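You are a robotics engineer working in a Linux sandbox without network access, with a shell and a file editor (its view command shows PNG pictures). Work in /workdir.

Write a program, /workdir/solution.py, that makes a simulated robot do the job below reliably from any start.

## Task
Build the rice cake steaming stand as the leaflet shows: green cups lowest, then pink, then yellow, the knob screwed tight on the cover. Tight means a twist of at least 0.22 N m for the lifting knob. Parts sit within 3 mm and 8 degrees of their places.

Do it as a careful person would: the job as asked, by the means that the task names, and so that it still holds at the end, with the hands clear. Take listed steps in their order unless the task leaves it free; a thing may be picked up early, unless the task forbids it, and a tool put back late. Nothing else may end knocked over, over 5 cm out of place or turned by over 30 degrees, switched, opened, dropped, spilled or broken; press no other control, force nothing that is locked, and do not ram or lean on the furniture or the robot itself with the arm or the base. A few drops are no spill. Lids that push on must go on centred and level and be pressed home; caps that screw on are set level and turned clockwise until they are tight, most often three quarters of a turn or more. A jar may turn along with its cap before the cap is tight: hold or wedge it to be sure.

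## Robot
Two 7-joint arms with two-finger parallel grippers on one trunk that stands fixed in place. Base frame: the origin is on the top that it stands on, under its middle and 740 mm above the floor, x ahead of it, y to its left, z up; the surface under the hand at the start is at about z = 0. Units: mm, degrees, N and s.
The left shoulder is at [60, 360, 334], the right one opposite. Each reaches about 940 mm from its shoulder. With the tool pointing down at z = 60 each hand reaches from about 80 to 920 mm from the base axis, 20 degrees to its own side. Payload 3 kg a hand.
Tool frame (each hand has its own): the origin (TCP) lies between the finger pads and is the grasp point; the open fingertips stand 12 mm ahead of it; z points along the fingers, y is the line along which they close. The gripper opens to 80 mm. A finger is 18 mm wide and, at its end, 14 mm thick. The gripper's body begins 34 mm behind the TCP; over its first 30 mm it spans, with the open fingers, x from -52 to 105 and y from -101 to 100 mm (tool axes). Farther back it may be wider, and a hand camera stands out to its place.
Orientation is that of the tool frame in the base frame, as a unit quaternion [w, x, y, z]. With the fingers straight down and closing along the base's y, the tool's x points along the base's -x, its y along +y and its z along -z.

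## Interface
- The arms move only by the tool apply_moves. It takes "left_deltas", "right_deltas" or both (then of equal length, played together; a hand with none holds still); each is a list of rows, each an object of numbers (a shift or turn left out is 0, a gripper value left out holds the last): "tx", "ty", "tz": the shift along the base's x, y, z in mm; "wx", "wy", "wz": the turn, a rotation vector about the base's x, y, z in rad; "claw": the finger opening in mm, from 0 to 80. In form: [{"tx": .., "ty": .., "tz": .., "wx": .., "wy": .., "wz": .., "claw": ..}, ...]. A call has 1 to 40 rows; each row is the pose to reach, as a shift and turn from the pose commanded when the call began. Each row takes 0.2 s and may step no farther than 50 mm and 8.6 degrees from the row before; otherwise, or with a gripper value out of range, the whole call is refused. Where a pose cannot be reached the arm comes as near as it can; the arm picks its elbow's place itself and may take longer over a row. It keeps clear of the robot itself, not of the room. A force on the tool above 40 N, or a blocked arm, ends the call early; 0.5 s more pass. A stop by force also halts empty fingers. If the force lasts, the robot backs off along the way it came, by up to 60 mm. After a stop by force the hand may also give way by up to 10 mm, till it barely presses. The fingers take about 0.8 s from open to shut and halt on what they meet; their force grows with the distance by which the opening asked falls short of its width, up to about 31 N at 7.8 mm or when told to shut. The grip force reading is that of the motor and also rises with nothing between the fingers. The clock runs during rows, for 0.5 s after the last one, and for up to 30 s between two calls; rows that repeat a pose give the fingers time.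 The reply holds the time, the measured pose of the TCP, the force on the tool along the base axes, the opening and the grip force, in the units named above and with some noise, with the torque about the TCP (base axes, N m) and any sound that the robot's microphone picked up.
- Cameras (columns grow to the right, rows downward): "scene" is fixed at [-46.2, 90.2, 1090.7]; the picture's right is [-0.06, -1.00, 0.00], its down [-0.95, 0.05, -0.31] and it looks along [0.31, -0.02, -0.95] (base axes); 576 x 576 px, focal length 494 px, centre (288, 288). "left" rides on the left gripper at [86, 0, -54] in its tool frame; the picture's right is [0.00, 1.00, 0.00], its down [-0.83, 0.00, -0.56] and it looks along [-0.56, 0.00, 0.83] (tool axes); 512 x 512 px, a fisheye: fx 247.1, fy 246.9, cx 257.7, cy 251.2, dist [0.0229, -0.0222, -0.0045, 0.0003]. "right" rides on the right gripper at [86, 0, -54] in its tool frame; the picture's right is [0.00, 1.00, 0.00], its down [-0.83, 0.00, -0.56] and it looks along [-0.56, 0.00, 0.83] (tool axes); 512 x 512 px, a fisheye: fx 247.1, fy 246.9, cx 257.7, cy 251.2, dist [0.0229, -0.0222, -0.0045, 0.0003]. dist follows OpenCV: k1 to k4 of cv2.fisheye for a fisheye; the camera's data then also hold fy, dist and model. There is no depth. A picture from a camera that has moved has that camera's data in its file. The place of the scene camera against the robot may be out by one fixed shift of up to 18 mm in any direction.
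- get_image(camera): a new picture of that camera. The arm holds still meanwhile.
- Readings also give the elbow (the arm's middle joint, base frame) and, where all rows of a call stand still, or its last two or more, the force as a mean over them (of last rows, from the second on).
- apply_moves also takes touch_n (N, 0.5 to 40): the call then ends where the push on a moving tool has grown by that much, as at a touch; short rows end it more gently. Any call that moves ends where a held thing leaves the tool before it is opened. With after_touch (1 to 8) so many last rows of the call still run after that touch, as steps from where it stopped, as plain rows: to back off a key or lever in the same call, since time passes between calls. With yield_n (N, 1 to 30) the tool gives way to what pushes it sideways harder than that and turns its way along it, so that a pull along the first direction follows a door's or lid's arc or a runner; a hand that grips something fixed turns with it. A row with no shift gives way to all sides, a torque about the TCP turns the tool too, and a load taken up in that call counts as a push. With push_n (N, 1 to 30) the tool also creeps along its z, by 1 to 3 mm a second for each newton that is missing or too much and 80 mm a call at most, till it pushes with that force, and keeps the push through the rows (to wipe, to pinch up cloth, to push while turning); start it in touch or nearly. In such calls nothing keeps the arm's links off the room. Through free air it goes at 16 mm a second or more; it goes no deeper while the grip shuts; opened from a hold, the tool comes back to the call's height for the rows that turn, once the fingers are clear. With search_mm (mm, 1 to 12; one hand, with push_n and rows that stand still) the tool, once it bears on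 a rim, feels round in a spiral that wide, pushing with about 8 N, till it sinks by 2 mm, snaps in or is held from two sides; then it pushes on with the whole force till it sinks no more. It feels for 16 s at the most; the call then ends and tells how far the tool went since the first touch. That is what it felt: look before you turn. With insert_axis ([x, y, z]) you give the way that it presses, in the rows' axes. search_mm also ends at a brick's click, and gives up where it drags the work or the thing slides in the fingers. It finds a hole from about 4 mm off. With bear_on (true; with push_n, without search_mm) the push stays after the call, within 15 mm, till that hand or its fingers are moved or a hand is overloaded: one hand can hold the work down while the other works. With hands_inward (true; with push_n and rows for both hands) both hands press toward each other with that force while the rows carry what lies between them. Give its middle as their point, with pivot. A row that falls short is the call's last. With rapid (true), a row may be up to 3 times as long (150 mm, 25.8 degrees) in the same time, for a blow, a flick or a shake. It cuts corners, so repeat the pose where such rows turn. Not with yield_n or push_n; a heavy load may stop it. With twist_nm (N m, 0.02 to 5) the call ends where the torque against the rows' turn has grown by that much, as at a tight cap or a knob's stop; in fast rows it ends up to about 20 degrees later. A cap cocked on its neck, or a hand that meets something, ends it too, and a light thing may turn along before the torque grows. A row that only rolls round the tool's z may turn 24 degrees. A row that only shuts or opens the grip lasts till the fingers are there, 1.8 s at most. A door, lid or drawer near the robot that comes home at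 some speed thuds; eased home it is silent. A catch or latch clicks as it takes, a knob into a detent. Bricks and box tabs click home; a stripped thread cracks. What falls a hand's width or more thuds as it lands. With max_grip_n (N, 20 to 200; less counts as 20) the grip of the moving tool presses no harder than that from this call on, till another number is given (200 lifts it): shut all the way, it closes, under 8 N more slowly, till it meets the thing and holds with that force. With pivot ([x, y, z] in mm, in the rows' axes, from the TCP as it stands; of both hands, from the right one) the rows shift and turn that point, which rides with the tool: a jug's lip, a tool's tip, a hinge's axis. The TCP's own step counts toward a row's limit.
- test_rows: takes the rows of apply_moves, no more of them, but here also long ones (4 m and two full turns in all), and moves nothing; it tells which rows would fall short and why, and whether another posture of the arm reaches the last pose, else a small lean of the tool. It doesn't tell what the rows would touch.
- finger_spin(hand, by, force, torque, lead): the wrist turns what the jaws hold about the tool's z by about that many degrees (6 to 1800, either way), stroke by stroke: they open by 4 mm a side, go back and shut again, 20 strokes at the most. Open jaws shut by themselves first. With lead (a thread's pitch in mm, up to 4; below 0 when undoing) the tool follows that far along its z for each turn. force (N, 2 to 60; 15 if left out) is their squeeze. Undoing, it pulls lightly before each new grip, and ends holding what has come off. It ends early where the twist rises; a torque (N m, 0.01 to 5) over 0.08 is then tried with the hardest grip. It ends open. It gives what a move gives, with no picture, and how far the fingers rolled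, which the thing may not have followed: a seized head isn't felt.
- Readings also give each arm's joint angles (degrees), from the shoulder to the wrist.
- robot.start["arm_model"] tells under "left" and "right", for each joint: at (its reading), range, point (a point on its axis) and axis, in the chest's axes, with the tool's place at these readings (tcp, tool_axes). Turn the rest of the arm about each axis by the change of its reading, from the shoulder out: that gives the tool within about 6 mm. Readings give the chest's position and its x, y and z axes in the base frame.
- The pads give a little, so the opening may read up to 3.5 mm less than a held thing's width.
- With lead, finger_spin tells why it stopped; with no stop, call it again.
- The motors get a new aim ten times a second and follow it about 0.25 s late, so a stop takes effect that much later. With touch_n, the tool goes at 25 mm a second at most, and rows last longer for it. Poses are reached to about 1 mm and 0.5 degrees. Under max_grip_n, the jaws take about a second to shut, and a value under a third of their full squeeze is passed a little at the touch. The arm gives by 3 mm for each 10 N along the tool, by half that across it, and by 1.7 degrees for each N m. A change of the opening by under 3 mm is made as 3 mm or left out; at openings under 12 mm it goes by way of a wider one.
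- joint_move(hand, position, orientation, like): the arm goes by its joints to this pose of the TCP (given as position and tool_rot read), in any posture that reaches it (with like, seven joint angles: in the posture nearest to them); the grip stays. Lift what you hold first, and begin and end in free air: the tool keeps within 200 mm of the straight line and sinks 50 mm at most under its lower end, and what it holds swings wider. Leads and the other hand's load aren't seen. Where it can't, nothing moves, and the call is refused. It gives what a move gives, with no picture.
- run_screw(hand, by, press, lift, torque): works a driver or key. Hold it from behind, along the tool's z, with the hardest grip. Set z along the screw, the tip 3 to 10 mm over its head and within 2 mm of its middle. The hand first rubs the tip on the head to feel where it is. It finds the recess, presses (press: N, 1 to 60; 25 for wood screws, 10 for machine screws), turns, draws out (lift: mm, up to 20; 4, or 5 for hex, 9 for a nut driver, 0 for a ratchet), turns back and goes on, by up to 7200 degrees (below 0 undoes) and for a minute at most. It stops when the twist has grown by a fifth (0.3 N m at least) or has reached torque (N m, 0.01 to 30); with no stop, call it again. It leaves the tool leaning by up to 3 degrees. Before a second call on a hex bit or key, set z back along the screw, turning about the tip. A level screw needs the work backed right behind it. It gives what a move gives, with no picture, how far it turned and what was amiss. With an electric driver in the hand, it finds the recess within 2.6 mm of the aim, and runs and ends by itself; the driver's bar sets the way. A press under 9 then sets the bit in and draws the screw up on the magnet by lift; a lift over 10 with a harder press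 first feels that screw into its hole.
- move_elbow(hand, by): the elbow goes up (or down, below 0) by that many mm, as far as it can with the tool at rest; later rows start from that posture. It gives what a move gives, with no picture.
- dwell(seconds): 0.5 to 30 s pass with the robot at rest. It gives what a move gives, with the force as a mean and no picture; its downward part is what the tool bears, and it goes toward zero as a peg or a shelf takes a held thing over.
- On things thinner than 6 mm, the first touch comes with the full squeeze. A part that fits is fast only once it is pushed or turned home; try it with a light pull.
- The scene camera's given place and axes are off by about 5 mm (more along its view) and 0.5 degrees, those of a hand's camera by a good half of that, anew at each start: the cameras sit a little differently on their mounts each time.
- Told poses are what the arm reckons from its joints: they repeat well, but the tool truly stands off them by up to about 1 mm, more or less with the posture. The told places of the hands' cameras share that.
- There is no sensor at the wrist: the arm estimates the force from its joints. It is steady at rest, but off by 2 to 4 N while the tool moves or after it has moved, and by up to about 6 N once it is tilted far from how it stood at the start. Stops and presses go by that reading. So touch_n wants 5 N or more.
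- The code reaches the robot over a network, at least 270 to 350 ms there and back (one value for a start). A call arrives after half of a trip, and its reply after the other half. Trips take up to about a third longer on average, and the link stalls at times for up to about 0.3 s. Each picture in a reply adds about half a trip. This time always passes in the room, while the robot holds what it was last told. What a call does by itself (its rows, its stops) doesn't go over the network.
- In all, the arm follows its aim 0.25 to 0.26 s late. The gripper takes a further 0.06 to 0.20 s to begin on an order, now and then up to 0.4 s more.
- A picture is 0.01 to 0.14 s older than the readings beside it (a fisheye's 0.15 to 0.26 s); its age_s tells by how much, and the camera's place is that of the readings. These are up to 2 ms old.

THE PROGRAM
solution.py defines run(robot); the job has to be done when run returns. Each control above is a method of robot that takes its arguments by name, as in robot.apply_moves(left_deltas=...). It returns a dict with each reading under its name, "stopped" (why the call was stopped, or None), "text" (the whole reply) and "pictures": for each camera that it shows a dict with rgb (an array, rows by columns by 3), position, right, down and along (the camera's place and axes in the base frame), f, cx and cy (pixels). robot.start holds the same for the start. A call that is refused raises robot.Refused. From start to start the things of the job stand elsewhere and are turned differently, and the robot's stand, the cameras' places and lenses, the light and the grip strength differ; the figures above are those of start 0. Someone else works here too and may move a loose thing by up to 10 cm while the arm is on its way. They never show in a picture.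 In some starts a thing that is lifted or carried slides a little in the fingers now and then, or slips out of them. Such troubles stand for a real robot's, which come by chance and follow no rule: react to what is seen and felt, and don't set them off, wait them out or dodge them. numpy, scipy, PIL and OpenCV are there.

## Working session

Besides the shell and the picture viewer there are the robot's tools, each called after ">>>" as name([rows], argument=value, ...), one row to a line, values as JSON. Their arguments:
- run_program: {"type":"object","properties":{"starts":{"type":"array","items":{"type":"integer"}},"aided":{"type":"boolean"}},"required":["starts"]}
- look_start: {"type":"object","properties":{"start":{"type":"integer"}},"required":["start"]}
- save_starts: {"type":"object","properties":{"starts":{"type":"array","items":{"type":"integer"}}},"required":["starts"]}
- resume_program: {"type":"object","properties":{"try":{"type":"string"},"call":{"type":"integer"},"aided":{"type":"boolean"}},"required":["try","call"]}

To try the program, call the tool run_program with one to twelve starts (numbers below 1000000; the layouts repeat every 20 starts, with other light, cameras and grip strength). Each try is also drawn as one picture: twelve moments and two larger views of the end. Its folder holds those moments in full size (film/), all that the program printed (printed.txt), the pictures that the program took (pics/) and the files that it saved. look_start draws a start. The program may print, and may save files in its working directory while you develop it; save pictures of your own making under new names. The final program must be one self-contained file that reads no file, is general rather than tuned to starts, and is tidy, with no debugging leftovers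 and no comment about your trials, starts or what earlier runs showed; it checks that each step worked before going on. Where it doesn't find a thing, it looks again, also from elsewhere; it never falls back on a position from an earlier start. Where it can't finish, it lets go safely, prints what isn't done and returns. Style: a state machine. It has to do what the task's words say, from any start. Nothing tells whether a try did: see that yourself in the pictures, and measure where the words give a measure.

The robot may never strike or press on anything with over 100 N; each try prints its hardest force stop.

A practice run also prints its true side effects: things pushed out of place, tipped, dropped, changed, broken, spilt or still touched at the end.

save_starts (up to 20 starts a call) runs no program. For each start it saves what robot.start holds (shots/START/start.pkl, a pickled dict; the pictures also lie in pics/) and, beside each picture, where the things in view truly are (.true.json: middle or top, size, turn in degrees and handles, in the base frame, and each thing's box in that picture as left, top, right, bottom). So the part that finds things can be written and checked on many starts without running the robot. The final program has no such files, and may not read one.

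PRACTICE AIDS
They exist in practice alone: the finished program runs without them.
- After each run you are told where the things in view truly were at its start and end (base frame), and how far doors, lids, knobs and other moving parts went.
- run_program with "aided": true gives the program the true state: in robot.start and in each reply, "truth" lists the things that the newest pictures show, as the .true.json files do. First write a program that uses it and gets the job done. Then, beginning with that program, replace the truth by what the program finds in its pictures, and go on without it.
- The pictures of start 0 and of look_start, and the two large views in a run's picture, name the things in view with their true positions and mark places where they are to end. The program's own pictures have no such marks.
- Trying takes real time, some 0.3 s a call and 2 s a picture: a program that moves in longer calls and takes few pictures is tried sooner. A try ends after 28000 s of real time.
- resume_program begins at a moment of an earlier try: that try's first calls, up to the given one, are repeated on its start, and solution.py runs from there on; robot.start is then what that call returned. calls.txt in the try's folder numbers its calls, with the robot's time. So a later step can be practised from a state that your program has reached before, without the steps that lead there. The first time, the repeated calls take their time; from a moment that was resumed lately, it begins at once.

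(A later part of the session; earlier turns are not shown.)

View /tmp/a.png

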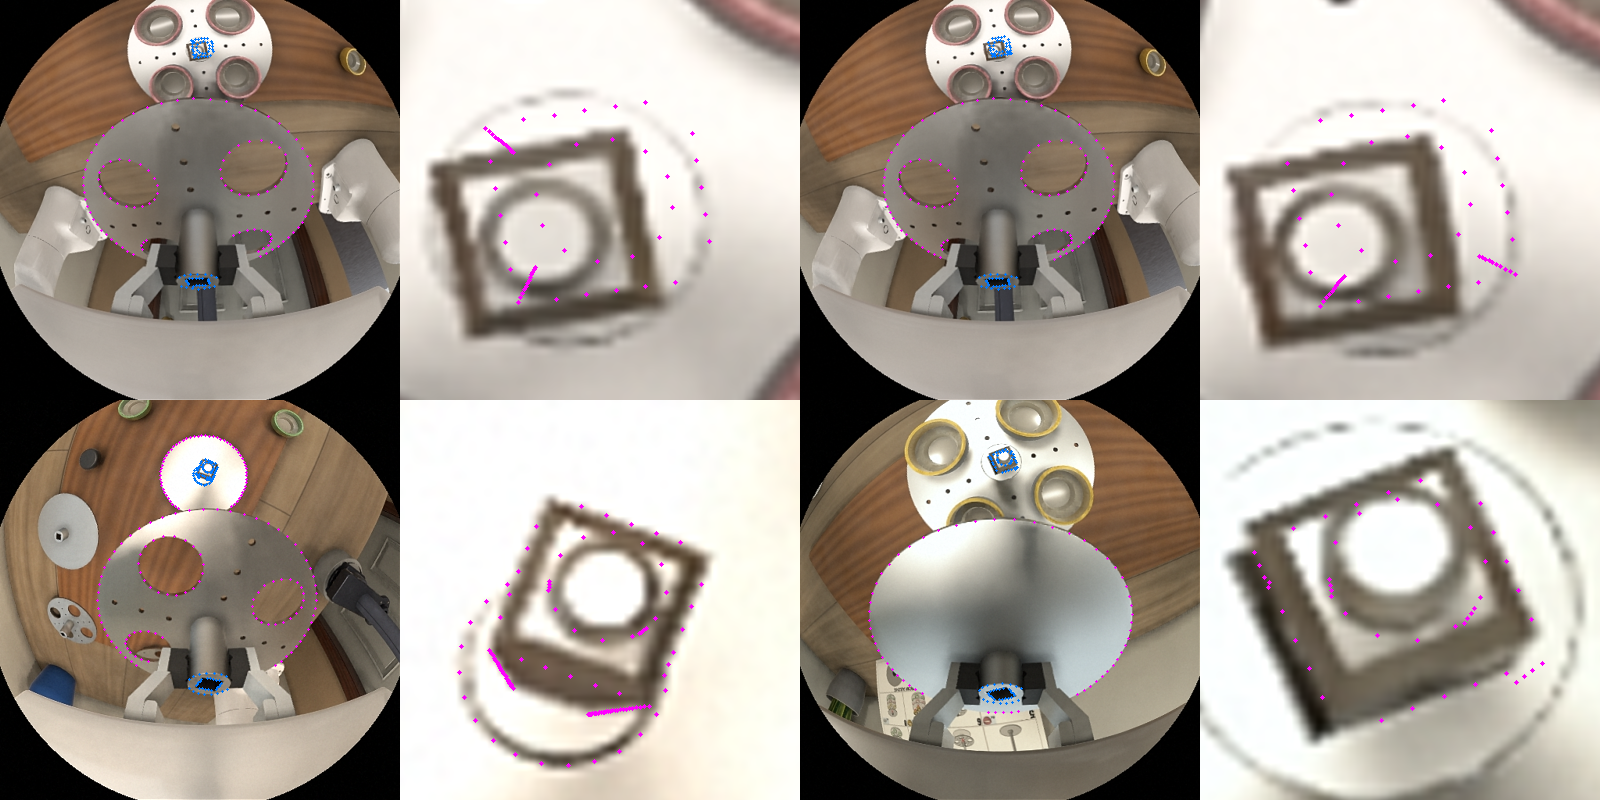

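```bash
cd /workdir/dev; wc -l src/*; cat src/10_base.py src/20_arm.py src/30_room.py
```

```text
  183 src/10_base.py
   72 src/20_arm.py
   97 src/30_room.py
  344 src/40_vision.py
  162 src/45_find.py
  252 src/50_hand.py
  106 src/55_grasps.py
  404 src/60_job.py
 1620 total
"""Builds the rice cake steaming stand: three tiers of cups on a square rod, cover and knob.

Lengths are in mm, angles in degrees, forces in N; poses are in the robot's base frame.
"""
import itertools
from dataclasses import dataclass, replace
from functools import cached_property, partial

import cv2
import numpy as np
from scipy.spatial.distance import cdist
from scipy.spatial.transform import Rotation

# ---------------------------------------------------------------- the kit and the bench

COLOURS = ('green', 'pink', 'yellow')           # from the lowest tier up
PLATES = ('tier', 'cover')
FLAT = ('base', *PLATES)
LEAFLET = [('base', ''), *(sort for colour in COLOURS for sort in [('tier', '')] + [('cup', colour)] * 4),
           ('cover', ''), ('knob', '')]
SOLIDS = {                                      # cylinders along a part: radius, from, to
    'base': ((60.5, 0, 7), (13.4, 7, 22), (6, 22, 174.5), (3, 174.5, 183.5)),
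    'tier': ((73.8, 0, 3), (10.9, 3, 44)),
    'cover': ((73.8, 0, 3), (10.9, 3, 22)),
    'cup': ((15.5, 0, 12), (21.85, 12, 30)),
    'knob': ((8, 0, 11), (16.2, 11, 25)),
}
HEIGHT = {kind: solids[-1][2] for kind, solids in SOLIDS.items()}
WIDTH = {kind: max(solid[0] for solid in solids) for kind, solids in SOLIDS.items()}
COLLAR, PLATE, CUP_FOOT = 22, 3, 12
ROD_HALF, ROD_CHAMFER, BORE_HALF, SEAT_RADIUS = 5.0, 3.0, 5.45, 17.2
SEATS = np.array([[x, y, 0] for x, y in ((1, 1), (-1, 1), (-1, -1), (1, -1))]) * 48 / np.sqrt(2)
BOARD_TOP, BOARD_HALF = 14.0, np.array([161.0, 413.0])
UP = np.array([0.0, 0.0, 1.0])


# ---------------------------------------------------------------- geometry

def norm(v):
    return np.sqrt(np.einsum('...i,...i', v, v))


def unit(v):
    return v / (norm(v)[..., None] + 1e-12)


def turn(vector):
    """The rotation by a rotation vector in degrees."""
    return cv2.Rodrigues(np.radians(np.asarray(vector, float)))[0]


def turn_of(R):
    """The rotation vector of a rotation, in degrees."""
    return Rotation.from_matrix(R).as_rotvec(degrees=True)


def about_z(angle):
    c, s = np.cos(np.radians(angle)), np.sin(np.radians(angle))
    o = np.zeros_like(c)
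    return np.stack([c, -s, o, s, c, o, o, o, o + 1], -1).reshape(np.shape(c) + (3, 3))


def about_y(angle):
    c, s = np.cos(np.radians(angle)), np.sin(np.radians(angle))
    o = np.zeros_like(c)
    return np.stack([c, o, s, o, o + 1, o, -s, o, c], -1).reshape(np.shape(c) + (3, 3))


def swing(a, b):
    """The shortest rotation that takes the direction a to b."""
    axis = np.cross(a, b)
    return turn(unit(axis) * np.degrees(np.arctan2(norm(axis), a @ b)))


def bearing(v):
    return np.degrees(np.arctan2(v[1], v[0]))


def wrap(angle, period=360):
    return (angle + period / 2) % period - period / 2


def spokes(count):
    """Level unit vectors, evenly spread."""
    a = (np.arange(count) + 0.5) * 2 * np.pi / count
    return np.c_[np.cos(a), np.sin(a), 0 * a]


@dataclass(eq=False)
class Pose:
    p: np.ndarray
    R: np.ndarray

    def __matmul__(self, other):
        return Pose(self.p + self.R @ other.p, self.R @ other.R)

    def __add__(self, shift):
        return Pose(self.p + shift, self.R)

    def inverse(self):
        return Pose(-self.p @ self.R, self.R.T)

    def place(self, points):
        return self.p + points @ self.R.T

    def local(self, points):
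        return (points - self.p) @ self.R

    @property
    def axis(self):
        return self.R[:, 2]

    @property
    def tilt(self):
        return np.degrees(np.arccos(np.clip(self.R[2, 2], -1, 1)))

    @property
    def yaw(self):
        return bearing((swing(self.axis, UP) @ self.R)[:, 0])


def level(x, y, z, yaw=0.0):
    return Pose(np.array([x, y, z], float), about_z(yaw))


@dataclass(eq=False)
class Part:
    """A piece of the kit; its pose has the origin under its middle and z along its axis."""
    kind: str
    pose: Pose
    colour: str = ''
    checked: bool = False       # whether it is certain which way up it lies

    @property
    def sort(self):
        return self.kind, self.colour

    @property
    def name(self):
        return f'{self.colour} {self.kind}'.strip()

    @property
    def middle(self):
        return self.pose.p + self.pose.axis * HEIGHT[self.kind] / 2

    def skin(self, spacing):
        """Points on the part's surface, in its own axes."""
        rings = []
        for radius, low, high in SOLIDS[self.kind]:
            radii = np.arange(radius, 0, -1.5 * spacing) if radius > 20 else [radius]
            heights = np.linspace(low, high, 2 + int((high - low) / spacing))
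            for r, z in {*((radius, z) for z in heights), *((r, high) for r in radii)}:
                rings.append(r * spokes(max(6, int(6.3 * r / spacing))) + z * UP)
        return np.concatenate(rings)

    def underside(self):
        """The height of its lowest point."""
        slope = np.sin(np.radians(self.pose.tilt))
        return min(self.pose.p[2] + z * self.pose.axis[2] - radius * slope
                   for radius, *ends in SOLIDS[self.kind] for z in ends)

    def hides(self, points, eye, margin=0.0, own=False):
        """Tells for each point whether the part lies between it and the eye. Points of its own
        are not hidden by the cylinder that they belong to."""
        start = self.pose.local(points)
        way = self.pose.local(eye) - start
        rise = np.where(np.abs(way[:, 2]) < 1e-6, 1e-6, way[:, 2])
        nearest = -(start[:, :2] * way[:, :2]).sum(1) / ((way[:, :2] ** 2).sum(1) + 1e-9)
        hidden = np.zeros(len(points), bool)
        for radius, low, high in SOLIDS[self.kind]:
            a, b = (low - margin - start[:, 2]) / rise, (high + margin - start[:, 2]) / rise
            a, b = np.maximum(np.minimum(a, b), 0), np.minimum(np.maximum(a, b), 1)
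            at = start[:, :2] + np.clip(nearest, a, b)[:, None] * way[:, :2]
            within = (norm(start[:, :2]) < radius + 0.1) & (np.abs(2 * start[:, 2] - low - high) < high - low + 0.2)
            hidden |= (a < b) & (norm(at) < radius + margin) & ~(own & within)
        return hidden


def apart(a, b):
    """The room between two parts, seen from above."""
    return norm((a.middle - b.middle)[:2]) - WIDTH[a.kind] - WIDTH[b.kind]


# ---------------------------------------------------------------- the arms

SIDE = {'left': 1, 'right': -1}
SHOULDER = {hand: np.array([60.0, 360.0 * side, 334.0]) for hand, side in SIDE.items()}
MIRROR = {'left': np.array([-1, 1, -1, 1, -1, 1, -1.0]), 'right': np.ones(7)}
LIMITS = np.array([[-164, 164], [-99, 99], [-164, 164], [6, 174], [-164, 164], [-33, 179],
                   [-209, 119.0]])
CAMERA_AT = np.array([86, 0, -54.0])            # in the tool's axes
CAMERA_LOOKS = unit(np.array([-0.56, 0, 0.83]))
BODY = np.array([                               # boxes in the tool's axes: two opposite corners
    [[-19, -102, -62], [19, 102, -34]], [[-31, -103, -126], [31, 103, -62]],
    [[-53, -22, -86], [-25, 22, -43]], [[76, -14, -78], [104, 14, -46]],
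    [[25, -10, -102], [85, 10, -64]]], float)
FINGER = np.array([[[-9, 0, -4], [9, 16, 12]], [[-10, 0, -16], [10, 21, -4]],
                   [[-10.5, 0, -34], [10.5, 26.5, -16]]], float)
CORNERS = np.array(list(itertools.product((0, 1), repeat=3)))


def tool_axes(heading, lean=0.0):
    """Fingers down, then leant forward along the heading, which lowers the camera."""
    return about_z(heading) @ about_y(-lean) @ np.diag([-1.0, 1, -1])


def finger_boxes(gap):
    one = FINGER + [0, gap / 2, 0]
    return np.concatenate([one, np.sort(one * [1, -1, 1], axis=1)])


def corners(boxes):
    return boxes[:, CORNERS, [0, 1, 2]]


def forward(hand, joints):
    """The tool's position and axes, the elbow and the wrist for rows of joint angles."""
    q = np.moveaxis(np.asarray(joints, float) * MIRROR[hand], -1, 0)
    R = about_z(q[0]) @ about_y(q[1]) @ about_z(q[2])
    elbow = SHOULDER[hand] + R @ [82.5, 0, 316]
    R = R @ about_y(q[3])
    wrist = elbow + R @ [-82.5, 0, 384]
    R = R @ about_z(q[4]) @ about_y(q[5])
    return wrist + R @ [-88, 0, 207], R @ about_z(q[6]), elbow, wrist


def inverse(hand, pose):
    """All postures that reach a pose, over a grid of angles of the last joint."""
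    q7 = np.arange(LIMITS[6, 0] + 1, LIMITS[6, 1], 1.0) * MIRROR[hand][6]
    R6 = pose.R @ about_z(-q7)
    reach = np.einsum('nji,nj->ni', R6, SHOULDER[hand] - pose.p + R6 @ [-88, 0, 207])
    upper, lower = np.hypot(82.5, 316), np.hypot(82.5, 384)
    with np.errstate(invalid='ignore'):
        q4 = np.degrees(np.arccos((norm(reach) ** 2 - upper ** 2 - lower ** 2) / (2 * upper * lower))
                        + np.arctan2(82.5, 316) + np.arctan2(82.5, 384))
        back = about_y(-q4) @ [-82.5, 0, -316] + [82.5, 0, -384]
        spread = np.arccos(back[:, 2] / np.hypot(reach[:, 0], reach[:, 2]))
    found = []
    for wrist_way, shoulder_way in itertools.product((1, -1), repeat=2):
        q6 = np.degrees(np.arctan2(-reach[:, 0], reach[:, 2]) + wrist_way * spread)
        q5 = bearing(back.T) - bearing(np.einsum('nij,nj->in', about_y(q6), reach))
        R3 = R6 @ about_y(-q6) @ about_z(-q5) @ about_y(-q4)
        q1 = bearing(shoulder_way * R3[:, :, 2].T)
        q2 = shoulder_way * np.degrees(np.arccos(np.clip(R3[:, 2, 2], -1, 1)))
        q3 = bearing(shoulder_way * (R3[:, 2] * [-1, 1, 1]).T)
        found.append(np.c_[wrap(np.c_[q1, q2, q3, q4, q5, q6]), q7] * MIRROR[hand])
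    found = np.concatenate(found)
    return found[slack(found) > 0]


def slack(joints):
    """How far the nearest joint is from its limit."""
    return np.minimum(joints - LIMITS[:, 0], LIMITS[:, 1] - joints).min(-1)


# ---------------------------------------------------------------- the room

class Room:
    """The furniture, placed by the wooden board, and the distance that an arm keeps from it."""

    def __init__(self, board, tripod, doubt=0.0):
        self.board, self.tripod, self.doubt = np.asarray(board, float), tripod, doubt
        x, y = self.board
        slope = np.linspace([x + 172, 0, 0], [x + 322, 0, 262], 22)
        self.leaflet = (slope[:, None] + np.linspace([0, y - 492, 0], [0, y - 64, 0], 30)).reshape(-1, 3)
        self.posts = [(x + 245, y + side * (760 - doubt), 90, 520) for side in (1, -1)]     # x, y, radius, top
        self.posts += [(0, 0, 55, 2000), (55, 0, 40, 120), (*tripod[:2], 60, 2000)]
        self.walls = x + 360, y - 865 + doubt, y + 865 - doubt

    def floor(self, points, margin=0.0):
        on_board = (np.abs(points[..., :2] - self.board) < BOARD_HALF + margin).all(-1)
        return BOARD_TOP * on_board

    def free_of_walls(self, points):
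        """The distance of points from the walls and from the things that stand like posts."""
        x, y, z = np.moveaxis(points, -1, 0)
        gaps = [np.maximum(self.walls[0] - x, z - 300), y - self.walls[1], self.walls[2] - y]
        gaps += [np.maximum(np.hypot(x - px, y - py) - radius, z - top) for px, py, radius, top in self.posts]
        return np.min(gaps, axis=0)


def box_distance(points, boxes):
    points = np.ascontiguousarray(points.T)
    beyond = np.maximum(boxes[:, 0, :, None] - points, points - boxes[:, 1, :, None])
    return (np.sqrt((np.maximum(beyond, 0) ** 2).sum(1)) + np.minimum(beyond.max(1), 0)).min(initial=1e3)


def cylinder_distance(points, radius, low, high):
    aside, beyond = norm(points[:, :2]) - radius, np.maximum(low - points[:, 2], points[:, 2] - high)
    return (np.hypot(np.maximum(aside, 0), np.maximum(beyond, 0))
            + np.minimum(np.maximum(aside, beyond), 0)).min(initial=1e3)


def links(hand, joints):
    """Balls that fill an arm from its shoulder to its gripper: centres and radii."""
    tcp, R, elbow, wrist = forward(hand, joints)
    chain = [np.broadcast_to(SHOULDER[hand], tcp.shape), elbow, wrist, tcp - R[..., 2] * 207,
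             tcp - R[..., 2] * 150]
    centres = [a + (b - a) * share for a, b, count in zip(chain, chain[1:], (4, 6, 2, 1))
               for share in np.arange(1, count + 1) / count]
    return np.stack(centres, -2), np.array([80.0] * 4 + [75, 70, 70, 75, 75, 70] + [60, 55, 52])


class Obstacles:
    """All that one arm and its load have to keep clear of."""

    def __init__(self, room, parts, other_hand, other_joints, gap, load=None):
        self.room, self.load = room, load
        self.boxes = np.concatenate([BODY, finger_boxes(gap)])
        self.points = np.concatenate([room.leaflet] + [x.pose.place(x.skin(7)) for x in parts])
        self.tall = self.points[self.points[:, 2] > 60][::4]
        self.hull = corners(self.boxes).reshape(-1, 3)
        self.load_hull = load.pose.place(load.skin(15)) if load else np.zeros((0, 3))
        columns = [(s[0], s[1], z) for s in SHOULDER.values() for z in np.arange(0, 340, 20)]
        self.columns = np.array(columns), np.interp(np.array(columns)[:, 2], (100, 170, 260, 320), (84, 92, 92, 110))
        centres, radii = links(other_hand, other_joints)
        tcp, R = forward(other_hand, other_joints)[:2]
        gripper = Pose(tcp, R).place(np.array([[0, -65, -60], [0, 65, -60], [0, 0, -30], [60, 0, -70]]))
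        self.other = np.r_[centres, gripper], np.r_[radii, [62.0] * 4]

    def for_tool(self, tool, load_too=True):
        """The clearance of the gripper and of what it holds from things, the bench aside."""
        near = tool.local(self.points[norm(self.points - tool.p) < 240])
        gap = min(box_distance(near, self.boxes), cylinder_distance(near, 52, -260, -100))
        hull = self.hull
        if self.load and load_too:
            local = self.load.pose.local(near)
            gap = min(gap, *(cylinder_distance(local, *solid) for solid in SOLIDS[self.load.kind]))
            hull = np.r_[hull, self.load_hull]
        hull = tool.place(hull)
        for centres, radii in (self.columns, self.other):
            gap = min(gap, (cdist(hull, centres) - radii).min())
        return min(gap, self.room.free_of_walls(hull).min())

    def over_bench(self, tool):
        """The gripper's height over the table or the board."""
        hull = tool.place(self.hull)
        return (hull[:, 2] - self.room.floor(hull, 6)).min()

    def lowest(self, tool):
        return tool.place(np.r_[self.hull, self.load_hull])[:, 2].min()

    def for_arm(self, hand, joints):
        """The clearance of the arm's links, for rows of joint angles."""
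        centres, radii = links(hand, joints)
        gaps = np.minimum(self.room.free_of_walls(centres), centres[..., 2] - 30)
        gaps = np.minimum(gaps, norm(centres[..., None, :] - self.tall).min(-1))
        gaps = np.minimum(gaps, (norm(centres[..., None, :] - self.other[0]) - self.other[1]).min(-1))
        own = (norm(centres[..., 9:, None, :] - self.columns[0]) - self.columns[1]).min(-1) - 33
        return np.minimum((gaps - radii).min(-1), (own - radii[9:]).min(-1))
```

```bash
cd /workdir/dev; cat src/40_vision.py src/45_find.py
```

```text
# ---------------------------------------------------------------- pictures

WOOD = np.array([0.32, -0.34])                  # the board's log red/green and blue/green
CUP_HEM, CUP_TOE, KNOB_ROUND = 2.5, 6.0, 2.5    # radii of rounded edges
CUP_MOUTH, CUP_LINING = 19.35, 16.5              # inner radius, and the top of the steel inside


class Camera:
    """What has been learnt about a hand's camera: its seat on the mount and its colour cast."""

    def __init__(self):
        self.mount = Pose(np.zeros(3), np.eye(3))
        self.wood = WOOD
        self.brightness = 100.0

    def balance(self, view):
        """Takes the board's wood as the colour reference."""
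        sample = view.smooth[60:260, 100:410].reshape(-1, 3)
        chroma = np.log(sample[:, [0, 2]] / sample[:, [1]])
        for radius in (0.13, 0.11, 0.09, 0.08, 0.08):
            near = norm(chroma - self.wood) < radius
            if near.any():
                self.wood = np.median(chroma[near], axis=0)
                self.brightness = np.median(sample[near, 1])


class View:
    """A fisheye picture from a hand, with the tool's pose and opening at the time."""

    def __init__(self, picture, camera, tool, gap):
        u, _, v = np.linalg.svd(np.array([picture[k] for k in ('right', 'down', 'along')]).T)
        self.told = Pose(np.array(picture['position'], float), u @ v)
        self.focal = np.array([picture['f'], picture['fy']])
        self.centre = np.array([picture['cx'], picture['cy']]) - 0.5
        self.warp = np.r_[picture['dist'][::-1], 1]
        self.rgb = picture['rgb'].astype(np.float32)
        self.camera, self.tool, self.gap = camera, tool, gap
        self.tints = {}

    @property
    def pose(self):
        return self.told @ self.camera.mount

    def project(self, points):
        v = self.pose.local(points)
        off = norm(v[..., :2]) + 1e-9
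        angle = np.arctan2(off, v[..., 2])
        scale = angle * np.polyval(self.warp, np.minimum(angle, 1.3) ** 2) / off
        return v[..., :2] * scale[..., None] * self.focal + self.centre

    def rays(self, pixels):
        v = (pixels - self.centre) / self.focal
        angle = off = norm(v) + 1e-9
        for _ in range(4):
            angle = off / np.polyval(self.warp, np.minimum(angle, 1.3) ** 2)
        local = np.concatenate([v * (np.sin(angle) / off)[..., None], np.cos(angle)[..., None]], -1)
        return local @ self.pose.R.T

    @cached_property
    def smooth(self):
        return cv2.GaussianBlur(self.rgb, (0, 0), 0.7) + 4

    @cached_property
    def light(self):
        """Brightness and two colour differences, in linear light, where blur leaves edges in place."""
        mix = np.array([[0.58, 0.58, 0.58], [1.8, -1.8, 0], [0.7, 0.7, -1.4]], np.float32)
        return cv2.transform((self.rgb + 8) ** 2, mix)

    def contrast(self, lines):
        """The light along lines of pixels, scaled so that steps count in the shade as well."""
        profile = read(self.light, lines)
        return 7.5 * profile / (profile[..., :1].mean(1, keepdims=True) + 1) ** 0.75

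    @cached_property
    def frame(self):
        """Where the picture shows neither the lens's rim nor the gripper's body."""
        rows, columns = np.indices(self.rgb.shape[:2])
        mask = (np.hypot(columns - self.centre[0], rows - self.centre[1]) < 258).astype(np.uint8)
        mask[:2] = mask[-2:] = mask[:, :2] = mask[:, -2:] = 0
        edge = np.linspace([19, -103, -33], [19, 103, -33], 15)
        body = np.r_[self.project(self.tool.place(edge)), [[512, 512], [0, 512]]]
        cv2.fillPoly(mask, [body.round().astype(np.int32)], 0)
        return mask

    @cached_property
    def open(self):
        """Where it doesn't show the fingers either."""
        mask = self.frame.copy()
        for box in corners(finger_boxes(self.gap)):
            self.paint(mask, self.tool.place(box), 0, 2)
        return mask

    def shows(self, points):
        pixels = self.project(points)
        between = np.abs(self.tool.local(points)[:, 1]) < self.gap / 2 - 1
        return np.where(between, read(self.frame, pixels), read(self.open, pixels)) > 0

    def paint(self, mask, points, value, grow=0):
        hull = cv2.convexHull(self.project(points).round().astype(np.int32))
        cv2.fillConvexPoly(mask, hull, value)
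        if grow:
            cv2.polylines(mask, [hull], True, value, 2 * grow)

    def cover(self, mask, part, value, grow=0):
        """Paints the part's silhouette into a mask."""
        for radius, low, high in SOLIDS[part.kind]:
            ring = radius * spokes(32)
            points = part.pose.place(np.r_[ring + low * UP, ring + high * UP])
            ahead = unit(self.pose.local(points))[:, 2] > 0.2
            if ahead.sum() > 2:
                self.paint(mask, points[ahead], value, grow)

    def tint(self, name):
        """How much each pixel looks like a material, from 0 to 1."""
        if not self.tints:
            red, green, blue = np.moveaxis(np.log(self.smooth), -1, 0)
            red, blue = red - green - self.camera.wood[0], blue - green - self.camera.wood[1]
            rosy, pale = (red + blue) * 0.707, (blue - red) * 0.707

            def ramp(value, low, high):
                return np.clip((value - low) / (high - low), 0, 1).astype(np.float32)

            leafy = ramp(-rosy, 0.1, 0.28)
            steel = ramp(pale, 0.24, 0.36) * ramp(np.abs(rosy), 0.2, 0.12)
            shade = self.smooth[..., 1] / self.camera.brightness
            self.tints = {
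                'pink': ramp(rosy, 0.03, 0.15), 'green': leafy * ramp(pale, 0.03, 0.12),
                'yellow': leafy * ramp(pale, 0.12, 0.03), 'steel': steel,
                'black': np.maximum(steel, ramp(shade, 0.5, 0.3) * ramp(np.abs(rosy), 0.35, 0.25)),
                'wood': ramp(pale, 0.15, 0.07) * ramp(np.abs(rosy + 0.01), 0.15, 0.09)}
        return self.tints[name]


def read(image, pixels):
    """Samples an image at an array of pixel positions."""
    grid = pixels.astype(np.float32).reshape(len(pixels), -1, 2)
    values = cv2.remap(image, grid, None, cv2.INTER_LINEAR)
    return values.reshape(pixels.shape[:-1] + image.shape[2:])


def material(part):
    return part.colour or ('black' if part.kind == 'knob' else 'steel')


# ---------------------------------------------------------------- fitting parts to pictures

def outline(part, eye):
    """The edges of a part that an eye could see: points, tangents, outward directions, and
    whether the part's material ends there."""
    eye = part.pose.local(eye)
    found = []

    def add(points, along, outward, ends):
        found.append(np.c_[points, np.broadcast_to(along, points.shape),
                           np.broadcast_to(outward, points.shape), np.full(len(points), ends)])

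    def crease(radius, z, facing, count, ends=True, sign=1, centre=0):
        if facing * (eye[2] - z) > 0:
            out = spokes(count)
            add(centre + radius * out + z * UP, np.cross(UP, out), sign * out, ends)

    def rounded(radius, z, facing, fillet, count):
        out = spokes(count)
        core = (radius - fillet) * out + (z - facing * fillet) * UP
        normal = unit(np.cross(np.cross(UP, out), eye - core))
        normal *= np.sign(((out + facing * UP) * normal).sum(1))[:, None]
        on = ((normal * out).sum(1) > 0) & (normal[:, 2] * facing > 0)
        add((core + fillet * normal)[on], np.cross(UP, out)[on], normal[on], True)

    def flanks(radius, low, high, count, ends=True):
        if norm(eye[:2]) > 1.2 * radius:
            for side in (1, -1):
                out = about_z(bearing(eye) + side * np.degrees(np.arccos(radius / norm(eye[:2]))))[:, 0]
                add(np.linspace(radius * out + low * UP, radius * out + high * UP, count), UP, out, ends)

    def square(half, z, facing):
        if facing * (eye[2] - z) > 0:
            for out in spokes(4) @ about_z(45):
                along = np.cross(UP, out)
                add(half * (out + np.linspace(-0.6, 0.6, 5)[:, None] * along) + z * UP, along, out, False)

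    (inner, _, step), (outer, _, top) = SOLIDS[part.kind][:2]
    if part.kind == 'cup':
        rounded(outer, top, 1, 0.5, 48)
        rounded(outer, step, -1, CUP_HEM, 48)
        rounded(inner, 0, -1, CUP_TOE, 36)
        flanks(outer, step + 2, top - 1, 6)
        flanks(inner, CUP_TOE + 1, step - 1, 3)
        if eye[2] - top > 0.25 * norm(eye[:2]):
            crease(CUP_MOUTH, top, 1, 36, False, -1)
    elif part.kind == 'knob':
        rounded(outer, top, 1, KNOB_ROUND, 40)
        rounded(outer, step, -1, KNOB_ROUND, 40)
        rounded(inner, 0, -1, 0.5, 24)
        flanks(outer, step + 3, top - 3, 4)
        flanks(inner, 1, step - 1, 4)
    elif part.kind == 'base':
        crease(inner, step, 1, 72)
        crease(outer, top, 1, 24, False)
        shoulder = SOLIDS['base'][2][2]
        posts = ROD_HALF * np.sqrt(2) * spokes(4)
        aside = wrap(bearing((posts - eye).T) - bearing(-eye))
        for post in posts[[aside.argmin(), aside.argmax()]]:
            add(np.linspace(post + (top + 6) * UP, post + (shoulder - 6) * UP, 28), UP, unit(post), False)
        if eye[2] - shoulder > 2 * norm(eye[:2]):
            square(ROD_HALF, shoulder - ROD_CHAMFER, 1)
        flanks(3, shoulder + 1, HEIGHT['base'] - 1, 4, False)
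        crease(3, HEIGHT['base'], 1, 12, False)
    else:
        for z, facing in ((PLATE, 1), (0, -1)):
            crease(inner, z, facing, 72)
            for seat in SEATS if part.kind == 'tier' else ():
                crease(SEAT_RADIUS, z, facing, 20, sign=-1, centre=seat)
        crease(outer, top, 1, 20, False)
        square(BORE_HALF, top, 1)
        square(BORE_HALF, 0, -1)
    rows = np.concatenate(found)
    R = part.pose.R.T
    return part.pose.place(rows[:, :3]), rows[:, 3:6] @ R, rows[:, 6:9] @ R, rows[:, 9] > 0


def trace(view, part, others=()):
    """The part's outline as far as the view shows it: points, tangents, pixels, outward
    normals in the picture and whether the material ends there."""
    eye = view.pose.p
    points, along, outward, ends = outline(part, eye)
    pixels, ahead, outside = view.project(np.stack([points, points + along / 4, points + outward / 4]))
    normals = unit((ahead - pixels)[:, ::-1] * [1, -1])
    normals *= np.sign(((outside - pixels) * normals).sum(1))[:, None]
    seen = view.shows(points) & ~part.hides(points, eye, -1.2, True)
    ends = ends & ~part.hides(points, 2 * points - eye, -1.2, True)
    for other in others:
        if other is not part and in_line(eye, other, part):
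            seen &= ~other.hides(points + 4 * unit(eye - points), eye, 1.0)
    return points[seen], along[seen], pixels[seen], normals[seen], ends[seen]


def in_line(eye, a, b):
    """Whether two parts may overlap as the eye sees them."""
    ways = np.array([a.middle, b.middle]) - eye
    sizes = np.array([np.hypot(WIDTH[x.kind], HEIGHT[x.kind] / 2) for x in (a, b)])
    apart = np.arccos(np.clip(unit(ways).prod(0).sum(), -1, 1))
    return apart < np.arcsin(np.minimum(sizes / norm(ways), 1)).sum()


def find_edges(view, part, others, reach):
    """Looks for the picture's edge across each outline point: by the material where the
    reach is long, else by contrast. Gives the points and the planes of sight through the edges."""
    points, along, pixels, normals, ends = trace(view, part, others)
    if len(points) == 0:
        return points, points
    step = 0.5 if reach > 3 else 0.25
    offsets = np.arange(-reach - 2, reach + 2.01, step)
    lines = pixels[:, None] + offsets[:, None] * normals[:, None]
    sideways = (normals[:, ::-1] * [1, -1])[:, None]
    sample = partial(read, view.tint(material(part))) if reach > 3 else view.contrast
    profile = sum(sample(lines + k * sideways) for k in (-1, 0, 1)) / 3
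    taps = np.arange(-2, 2.01, step)
    kernel = taps * np.exp(-0.5 * (taps / 0.7) ** 2)
    slope = cv2.filter2D(profile, -1, (kernel / (kernel @ taps))[None], borderType=cv2.BORDER_REPLICATE)
    strength, least = (-slope * ends[:, None], 0.08) if reach > 3 else (norm(slope), 4.0)
    before, here, after = strength[:, :-2], strength[:, 1:-1], strength[:, 2:]
    peaks = np.where((here >= before) & (here > after) & (here > least), here, 0)
    peaks = peaks * np.exp(-0.5 * (offsets[1:-1] / reach) ** 2) * (np.abs(offsets[1:-1]) <= reach)
    best = np.arange(len(points)), peaks.argmax(1)
    bend = np.minimum(before[best] - 2 * here[best] + after[best], -1e-6)
    shift = offsets[1:-1][best[1]] + step * (before[best] - after[best]) / (2 * bend)
    good = peaks[best] > 0
    sight = view.rays((pixels + shift[:, None] * normals)[good])
    return points[good], unit(np.cross(sight, along[good]))


def fit(parts, views, others=(), spread=(10, 10, 10, 10, 10, 10), reaches=(8, 5, 2.5, 1.5, 1.5),
        held=False, camera=None):
    """Moves the parts, as one body, till their outlines lie on the pictures' edges. Spread is how
    far they may be from where they were thought to be, in shift and turn, along the tool's axes
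    for a held part. With a camera, its seat on the mount is found as well."""
    axes = views[0].tool.R if held else np.eye(3)
    stiffness = 1 / np.r_[spread, 10, 10, 10, 1, 1, 1] ** 2
    moved = np.zeros(12)
    for reach in reaches:
        rows, errors, pivot = [np.zeros((0, 12))], [np.zeros(0)], parts[0].middle
        for view, part in itertools.product(views, parts):
            points, planes = find_edges(view, part, others, reach)
            sight = points - view.pose.p
            planes = planes * (view.focal[0] / norm(sight))[:, None]
            row = np.zeros((len(points), 12))
            row[:, :6] = np.c_[planes @ axes, np.radians(np.cross(points - pivot, planes)) @ axes]
            if camera:
                row[:, 6:] = -np.c_[planes @ view.pose.R, np.radians(np.cross(sight, planes)) @ view.pose.R]
            rows.append(row)
            errors.append((planes * sight).sum(1))
        rows, errors = np.concatenate(rows), np.concatenate(errors)
        change, tolerance = np.zeros(12), max(0.35, reach / 5)
        for scale in (3, 2, 1, 1, 1):
            weight = 1 / (1 + ((errors + rows @ change) / (scale * tolerance)) ** 2) / (4 * tolerance) ** 2
            change = -np.linalg.solve((rows.T * weight) @ rows + np.diag(stiffness),
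                                      (rows.T * weight) @ errors + stiffness * moved)
        moved += change
        for part in parts:
            part.pose = Pose(pivot + axes @ change[:3], turn(axes @ change[3:6])) @ (part.pose + -pivot)
        if camera:
            camera.mount = camera.mount @ Pose(change[6:9], turn(change[9:]))


def support(part, views, others=()):
    """The share of the part's visible outline at which its material does end, and the number
    of outline points that this rests on."""
    marks = []
    for view in views:
        points, _, pixels, normals, ends = trace(view, part, others)
        if ends.any():
            across = np.array([-2.2, -1.2, -0.6, 0.6, 1.4, 2.4])[:, None] * normals[ends, None]
            values = read(view.tint(material(part)), pixels[ends, None] + across)
            marks.append(np.clip(1.8 * (values[:, :3].max(1) - values[:, 3:].min(1)), 0, 1))
    marks = np.concatenate(marks) if marks else np.zeros(0)
    return marks.sum() / max(len(marks), 1), len(marks)


def resemblance(part, views, others=()):
    """How well the part's material fills its silhouette and no more, from 0 to 1."""
    grid = np.mgrid[-1:1:31j, -1:1:31j, 0:1].reshape(3, -1).T
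    disc = grid[norm(grid) <= 1] * 1.15 * np.hypot(WIDTH[part.kind], HEIGHT[part.kind] / 2)
    wrong = area = 1.0
    for view in views:
        eye = view.pose.p
        ways = part.middle + disc @ swing(UP, unit(part.middle - eye)).T - eye
        pixels = view.project(eye + ways)
        expected = silhouette = part.hides(eye + 3 * ways, eye)
        counts = view.shows(eye + ways)
        start, rays = part.pose.local(eye), ways @ part.pose.R
        if part.kind == 'cup' and start[2] > HEIGHT['cup']:
            mouth, lining = (norm((start + rays * (z - start[2]) / (rays[:, 2:] + 1e-9))[:, :2]) < CUP_MOUTH
                             for z in (HEIGHT['cup'], CUP_LINING))
            counts &= ~mouth | lining
            expected = silhouette & ~mouth
        for other in others:
            if other is not part and in_line(eye, other, part):
                counts &= ~other.hides(eye + np.where(silhouette, 1, 3)[:, None] * ways, eye, 1.0)
        wrong += np.abs(read(view.tint(material(part)), pixels) - expected)[counts].sum()
        area += (silhouette & counts).sum()
    return max(0.0, 1 - wrong / area)


# ---------------------------------------------------------------- finding things

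CELL = 3.0


def bench_grid(y, half_length):
    xs, ys = np.meshgrid(np.arange(110, 725, CELL), np.arange(y - half_length, y + half_length, CELL))
    return np.stack([xs, ys, 0 * xs], -1)


def from_above(views, grid, images, masks):
    """Lays one image for each view on a level grid; the nearest view counts most. Gives values
    from -1 to 1, and 0 where nothing is seen."""
    total, weights = 0.0, 1e-9
    for view, image, mask in zip(views, images, masks):
        pixels = view.project(grid)
        sight = grid - view.pose.p
        weight = read(mask, pixels) * (sight[..., 2] < -0.3 * norm(sight)) * (400 / norm(sight)) ** 6
        total, weights = total + weight * (2 * read(image, pixels) - 1), weights + weight
    return (total / weights).astype(np.float32)


def find_board(views):
    grid = bench_grid(0, 900) + BOARD_TOP * UP
    bare = [v.open * (sum(v.tint(name) for name in ('black', *COLOURS)) < 0.3) for v in views]
    wood = from_above(views, grid, [v.tint('wood') for v in views], [m.astype(np.uint8) for m in bare])
    size = tuple(int(n) for n in 2 * (BOARD_HALF // CELL) + 1)
    match = cv2.boxFilter(wood, -1, size, borderType=cv2.BORDER_CONSTANT)
    return grid.reshape(-1, 3)[match.argmax(), :2] if match.max() > 0.3 else None


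def best_views(views, point, count):
    """The views that show a point best."""
    def remoteness(view):
        off_centre = norm(view.project(point) - view.centre) / 258
        return norm(point - view.pose.p) * (1 + off_centre ** 4)

    showing = [view for view in views if view.shows(point[None])[0]]
    return sorted(showing, key=remoteness)[:count]


def bore_yaw(part, views, others):
    """Turns a plate or the base about its axis till its square stands on the pictures' edges."""
    start, scores = part.pose, []
    angles = np.arange(-45, 45, 3.0)
    for angle in angles:
        part.pose, score = start @ level(0, 0, 0, angle), 0
        for view in views:
            _, _, pixels, normals, ends = trace(view, part, others)
            if not ends.all():
                across = pixels[~ends, None] + np.array([[-0.8], [0.8]]) * normals[~ends, None]
                score += np.sqrt(norm(np.diff(view.contrast(across), axis=1))).sum()
        scores.append(score)
    part.pose = start @ level(0, 0, 0, angles[np.argmax(scores)])


def resting(kind, colour, R, view, point, floor):
    """A part that rests on the floor, with the given axes, where the view sees the point."""
    part = Part(kind, Pose(np.zeros(3), R), colour)
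    rise = floor - part.underside()
    eye = view.pose.p
    spot = part.pose.p if kind in FLAT else part.middle
    seen_at = eye + (point - eye) * (spot[2] + rise + 3 - eye[2]) / (point[2] - eye[2])
    part.pose += np.r_[seen_at[:2] - spot[:2], rise]
    return part


def mark(part, views, others):
    """How surely the views show the part just as it is thought to lie, from 0 to 1."""
    share, count = support(part, views, others)
    if part.kind in FLAT:
        return share * min(1, count / 50)
    return np.sqrt(share * min(1, count / 25)) * resemblance(part, views, others)


def missing(part, view, others):
    """Whether the view shows plainly that the part is not there."""
    return support(part, [view], others)[1] > 50 and resemblance(part, [view], others) < 0.25


def identify(kind, colour, point, views, others, floors, sure=0.75):
    """Tries a kind of part in the ways that it can lie at a point; gives the best one and its mark."""
    views = best_views(views, point, 3)
    if not views:
        return None, 0

    def rated(part):
        astray = min(abs(part.underside() - floor) for floor in floors)
        return part, mark(part, views, others) * np.clip(1.15 - astray / 30, 0.5, 1)

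    def tried(axes, tipping, reaches):
        parts = [resting(kind, colour, R, views[0], point, floor) for R in axes for floor in floors]
        for part in parts:
            fit([part], views, others, (12, 12, 3, tipping, tipping, 20), reaches)
        return sorted(map(rated, parts), key=lambda result: -result[1])

    yaws = (0, 22, 45, 67) if kind == 'tier' else (0,)
    results = tried(about_z(np.array(yaws)), 10 if kind in PLATES else 1, (12, 8, 5, 3.5, 2.5, 1.5))
    if kind not in FLAT and results[0][1] < sure:
        axes = [about_z(way) @ about_y(tilt) for tilt in (50, 90) for way in range(0, 360, 45)]
        for part, _ in tried(axes + [about_y(180)], 10, (8, 5, 3.5))[:3]:
            fit([part], views, others, (5, 5, 3, 8, 8, 8), (3.5, 2.5, 1.5))
            results.append((part, rated(part)[1] - 0.03))
    return max(results, key=lambda result: result[1])


def levelled(part, floors):
    """Sets a part that stands nearly upright flat on the floor that is nearest to its foot."""
    floor = min(floors, key=lambda floor: abs(part.pose.p[2] - floor))
    if part.pose.tilt < 4 and abs(part.pose.p[2] - floor) < 5:
        part.pose = level(*part.middle[:2], floor, part.pose.yaw)
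    return part


def floors_at(point, room, parts, margin):
    """The heights of what a thing near a point may lie on."""
    plates = [part for part in parts if part.kind in FLAT and part.pose.tilt < 4
              and norm(part.pose.p[:2] - point[:2]) < WIDTH[part.kind] + margin + part.pose.p[2] - BOARD_TOP]
    tops = sorted(part.pose.p[2] + SOLIDS[part.kind][0][2] for part in plates)
    return {*(float(room.floor(point, side * margin)) for side in (-1, 1)), *(top for top in tops[-1:] if top > 20)}


def discover(views, room, known, wanted):
    """Finds parts that the known ones do not account for. Wanted is a list of (kind, colour)."""
    found, wanted = [], list(wanted)
    grid = bench_grid(room.board[1], 660)
    offsets = CELL * np.hypot(*np.mgrid[-32:33, -32:33])
    searches = [('steel', 18, 72, 0.45, [('tier', ''), ('cover', ''), ('base', '')])]
    searches += [(colour, 32, 24, 0.1, [('cup', colour)]) for colour in COLOURS]
    searches += [('black', 24, 15, 0.45, [('knob', '')])]
    for tint, height, radius, least, sorts in searches:
        core, halo = offsets < radius, (offsets > radius + 5) & (offsets < radius + 14)
        kernel = (core / core.sum() - (tint not in COLOURS) * 0.7 * halo / halo.sum()).astype(np.float32)
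        masks, tried = [view.open.copy() for view in views], np.zeros(grid.shape[:2], bool)
        for view, mask in zip(views, masks):
            for strip in np.array_split(room.leaflet.reshape(22, 30, 3), 6, axis=1):
                view.paint(mask, strip.reshape(-1, 3), 0, 8)
        explained = [part for part in known + found if tint not in COLOURS or part.colour == tint]
        for _ in range(12):
            if not any(sort in wanted for sort in sorts):
                break
            for (view, mask), part in itertools.product(zip(views, masks), explained):
                view.cover(mask, part, 0, 3)
            amount = from_above(views, grid + height * UP, [view.tint(tint) for view in views], masks)
            match = np.where(tried, 0, cv2.filter2D(np.where(amount == 0, 0, (amount + 1) / 2), -1, kernel))
            if match.max() < least:
                break
            point = grid.reshape(-1, 3)[match.argmax()] + height * UP
            tried |= norm(grid[..., :2] - point[:2]) < 1.2 * radius
            floors, explained = floors_at(point, room, known, 15), []
            for sort in sorts:
                part, sureness = identify(*sort, point, views, known + found, floors)
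                if sureness > (0.7 if tint == 'steel' else 0.4):
                    explained = [part]
                    if sort in wanted:
                        wanted.remove(sort)
                        found.append(levelled(part, floors))
                        part.checked = tint == 'steel' or (tint != 'black' and sureness > 0.55 and part.pose.tilt < 5)
                    break
    return found
```

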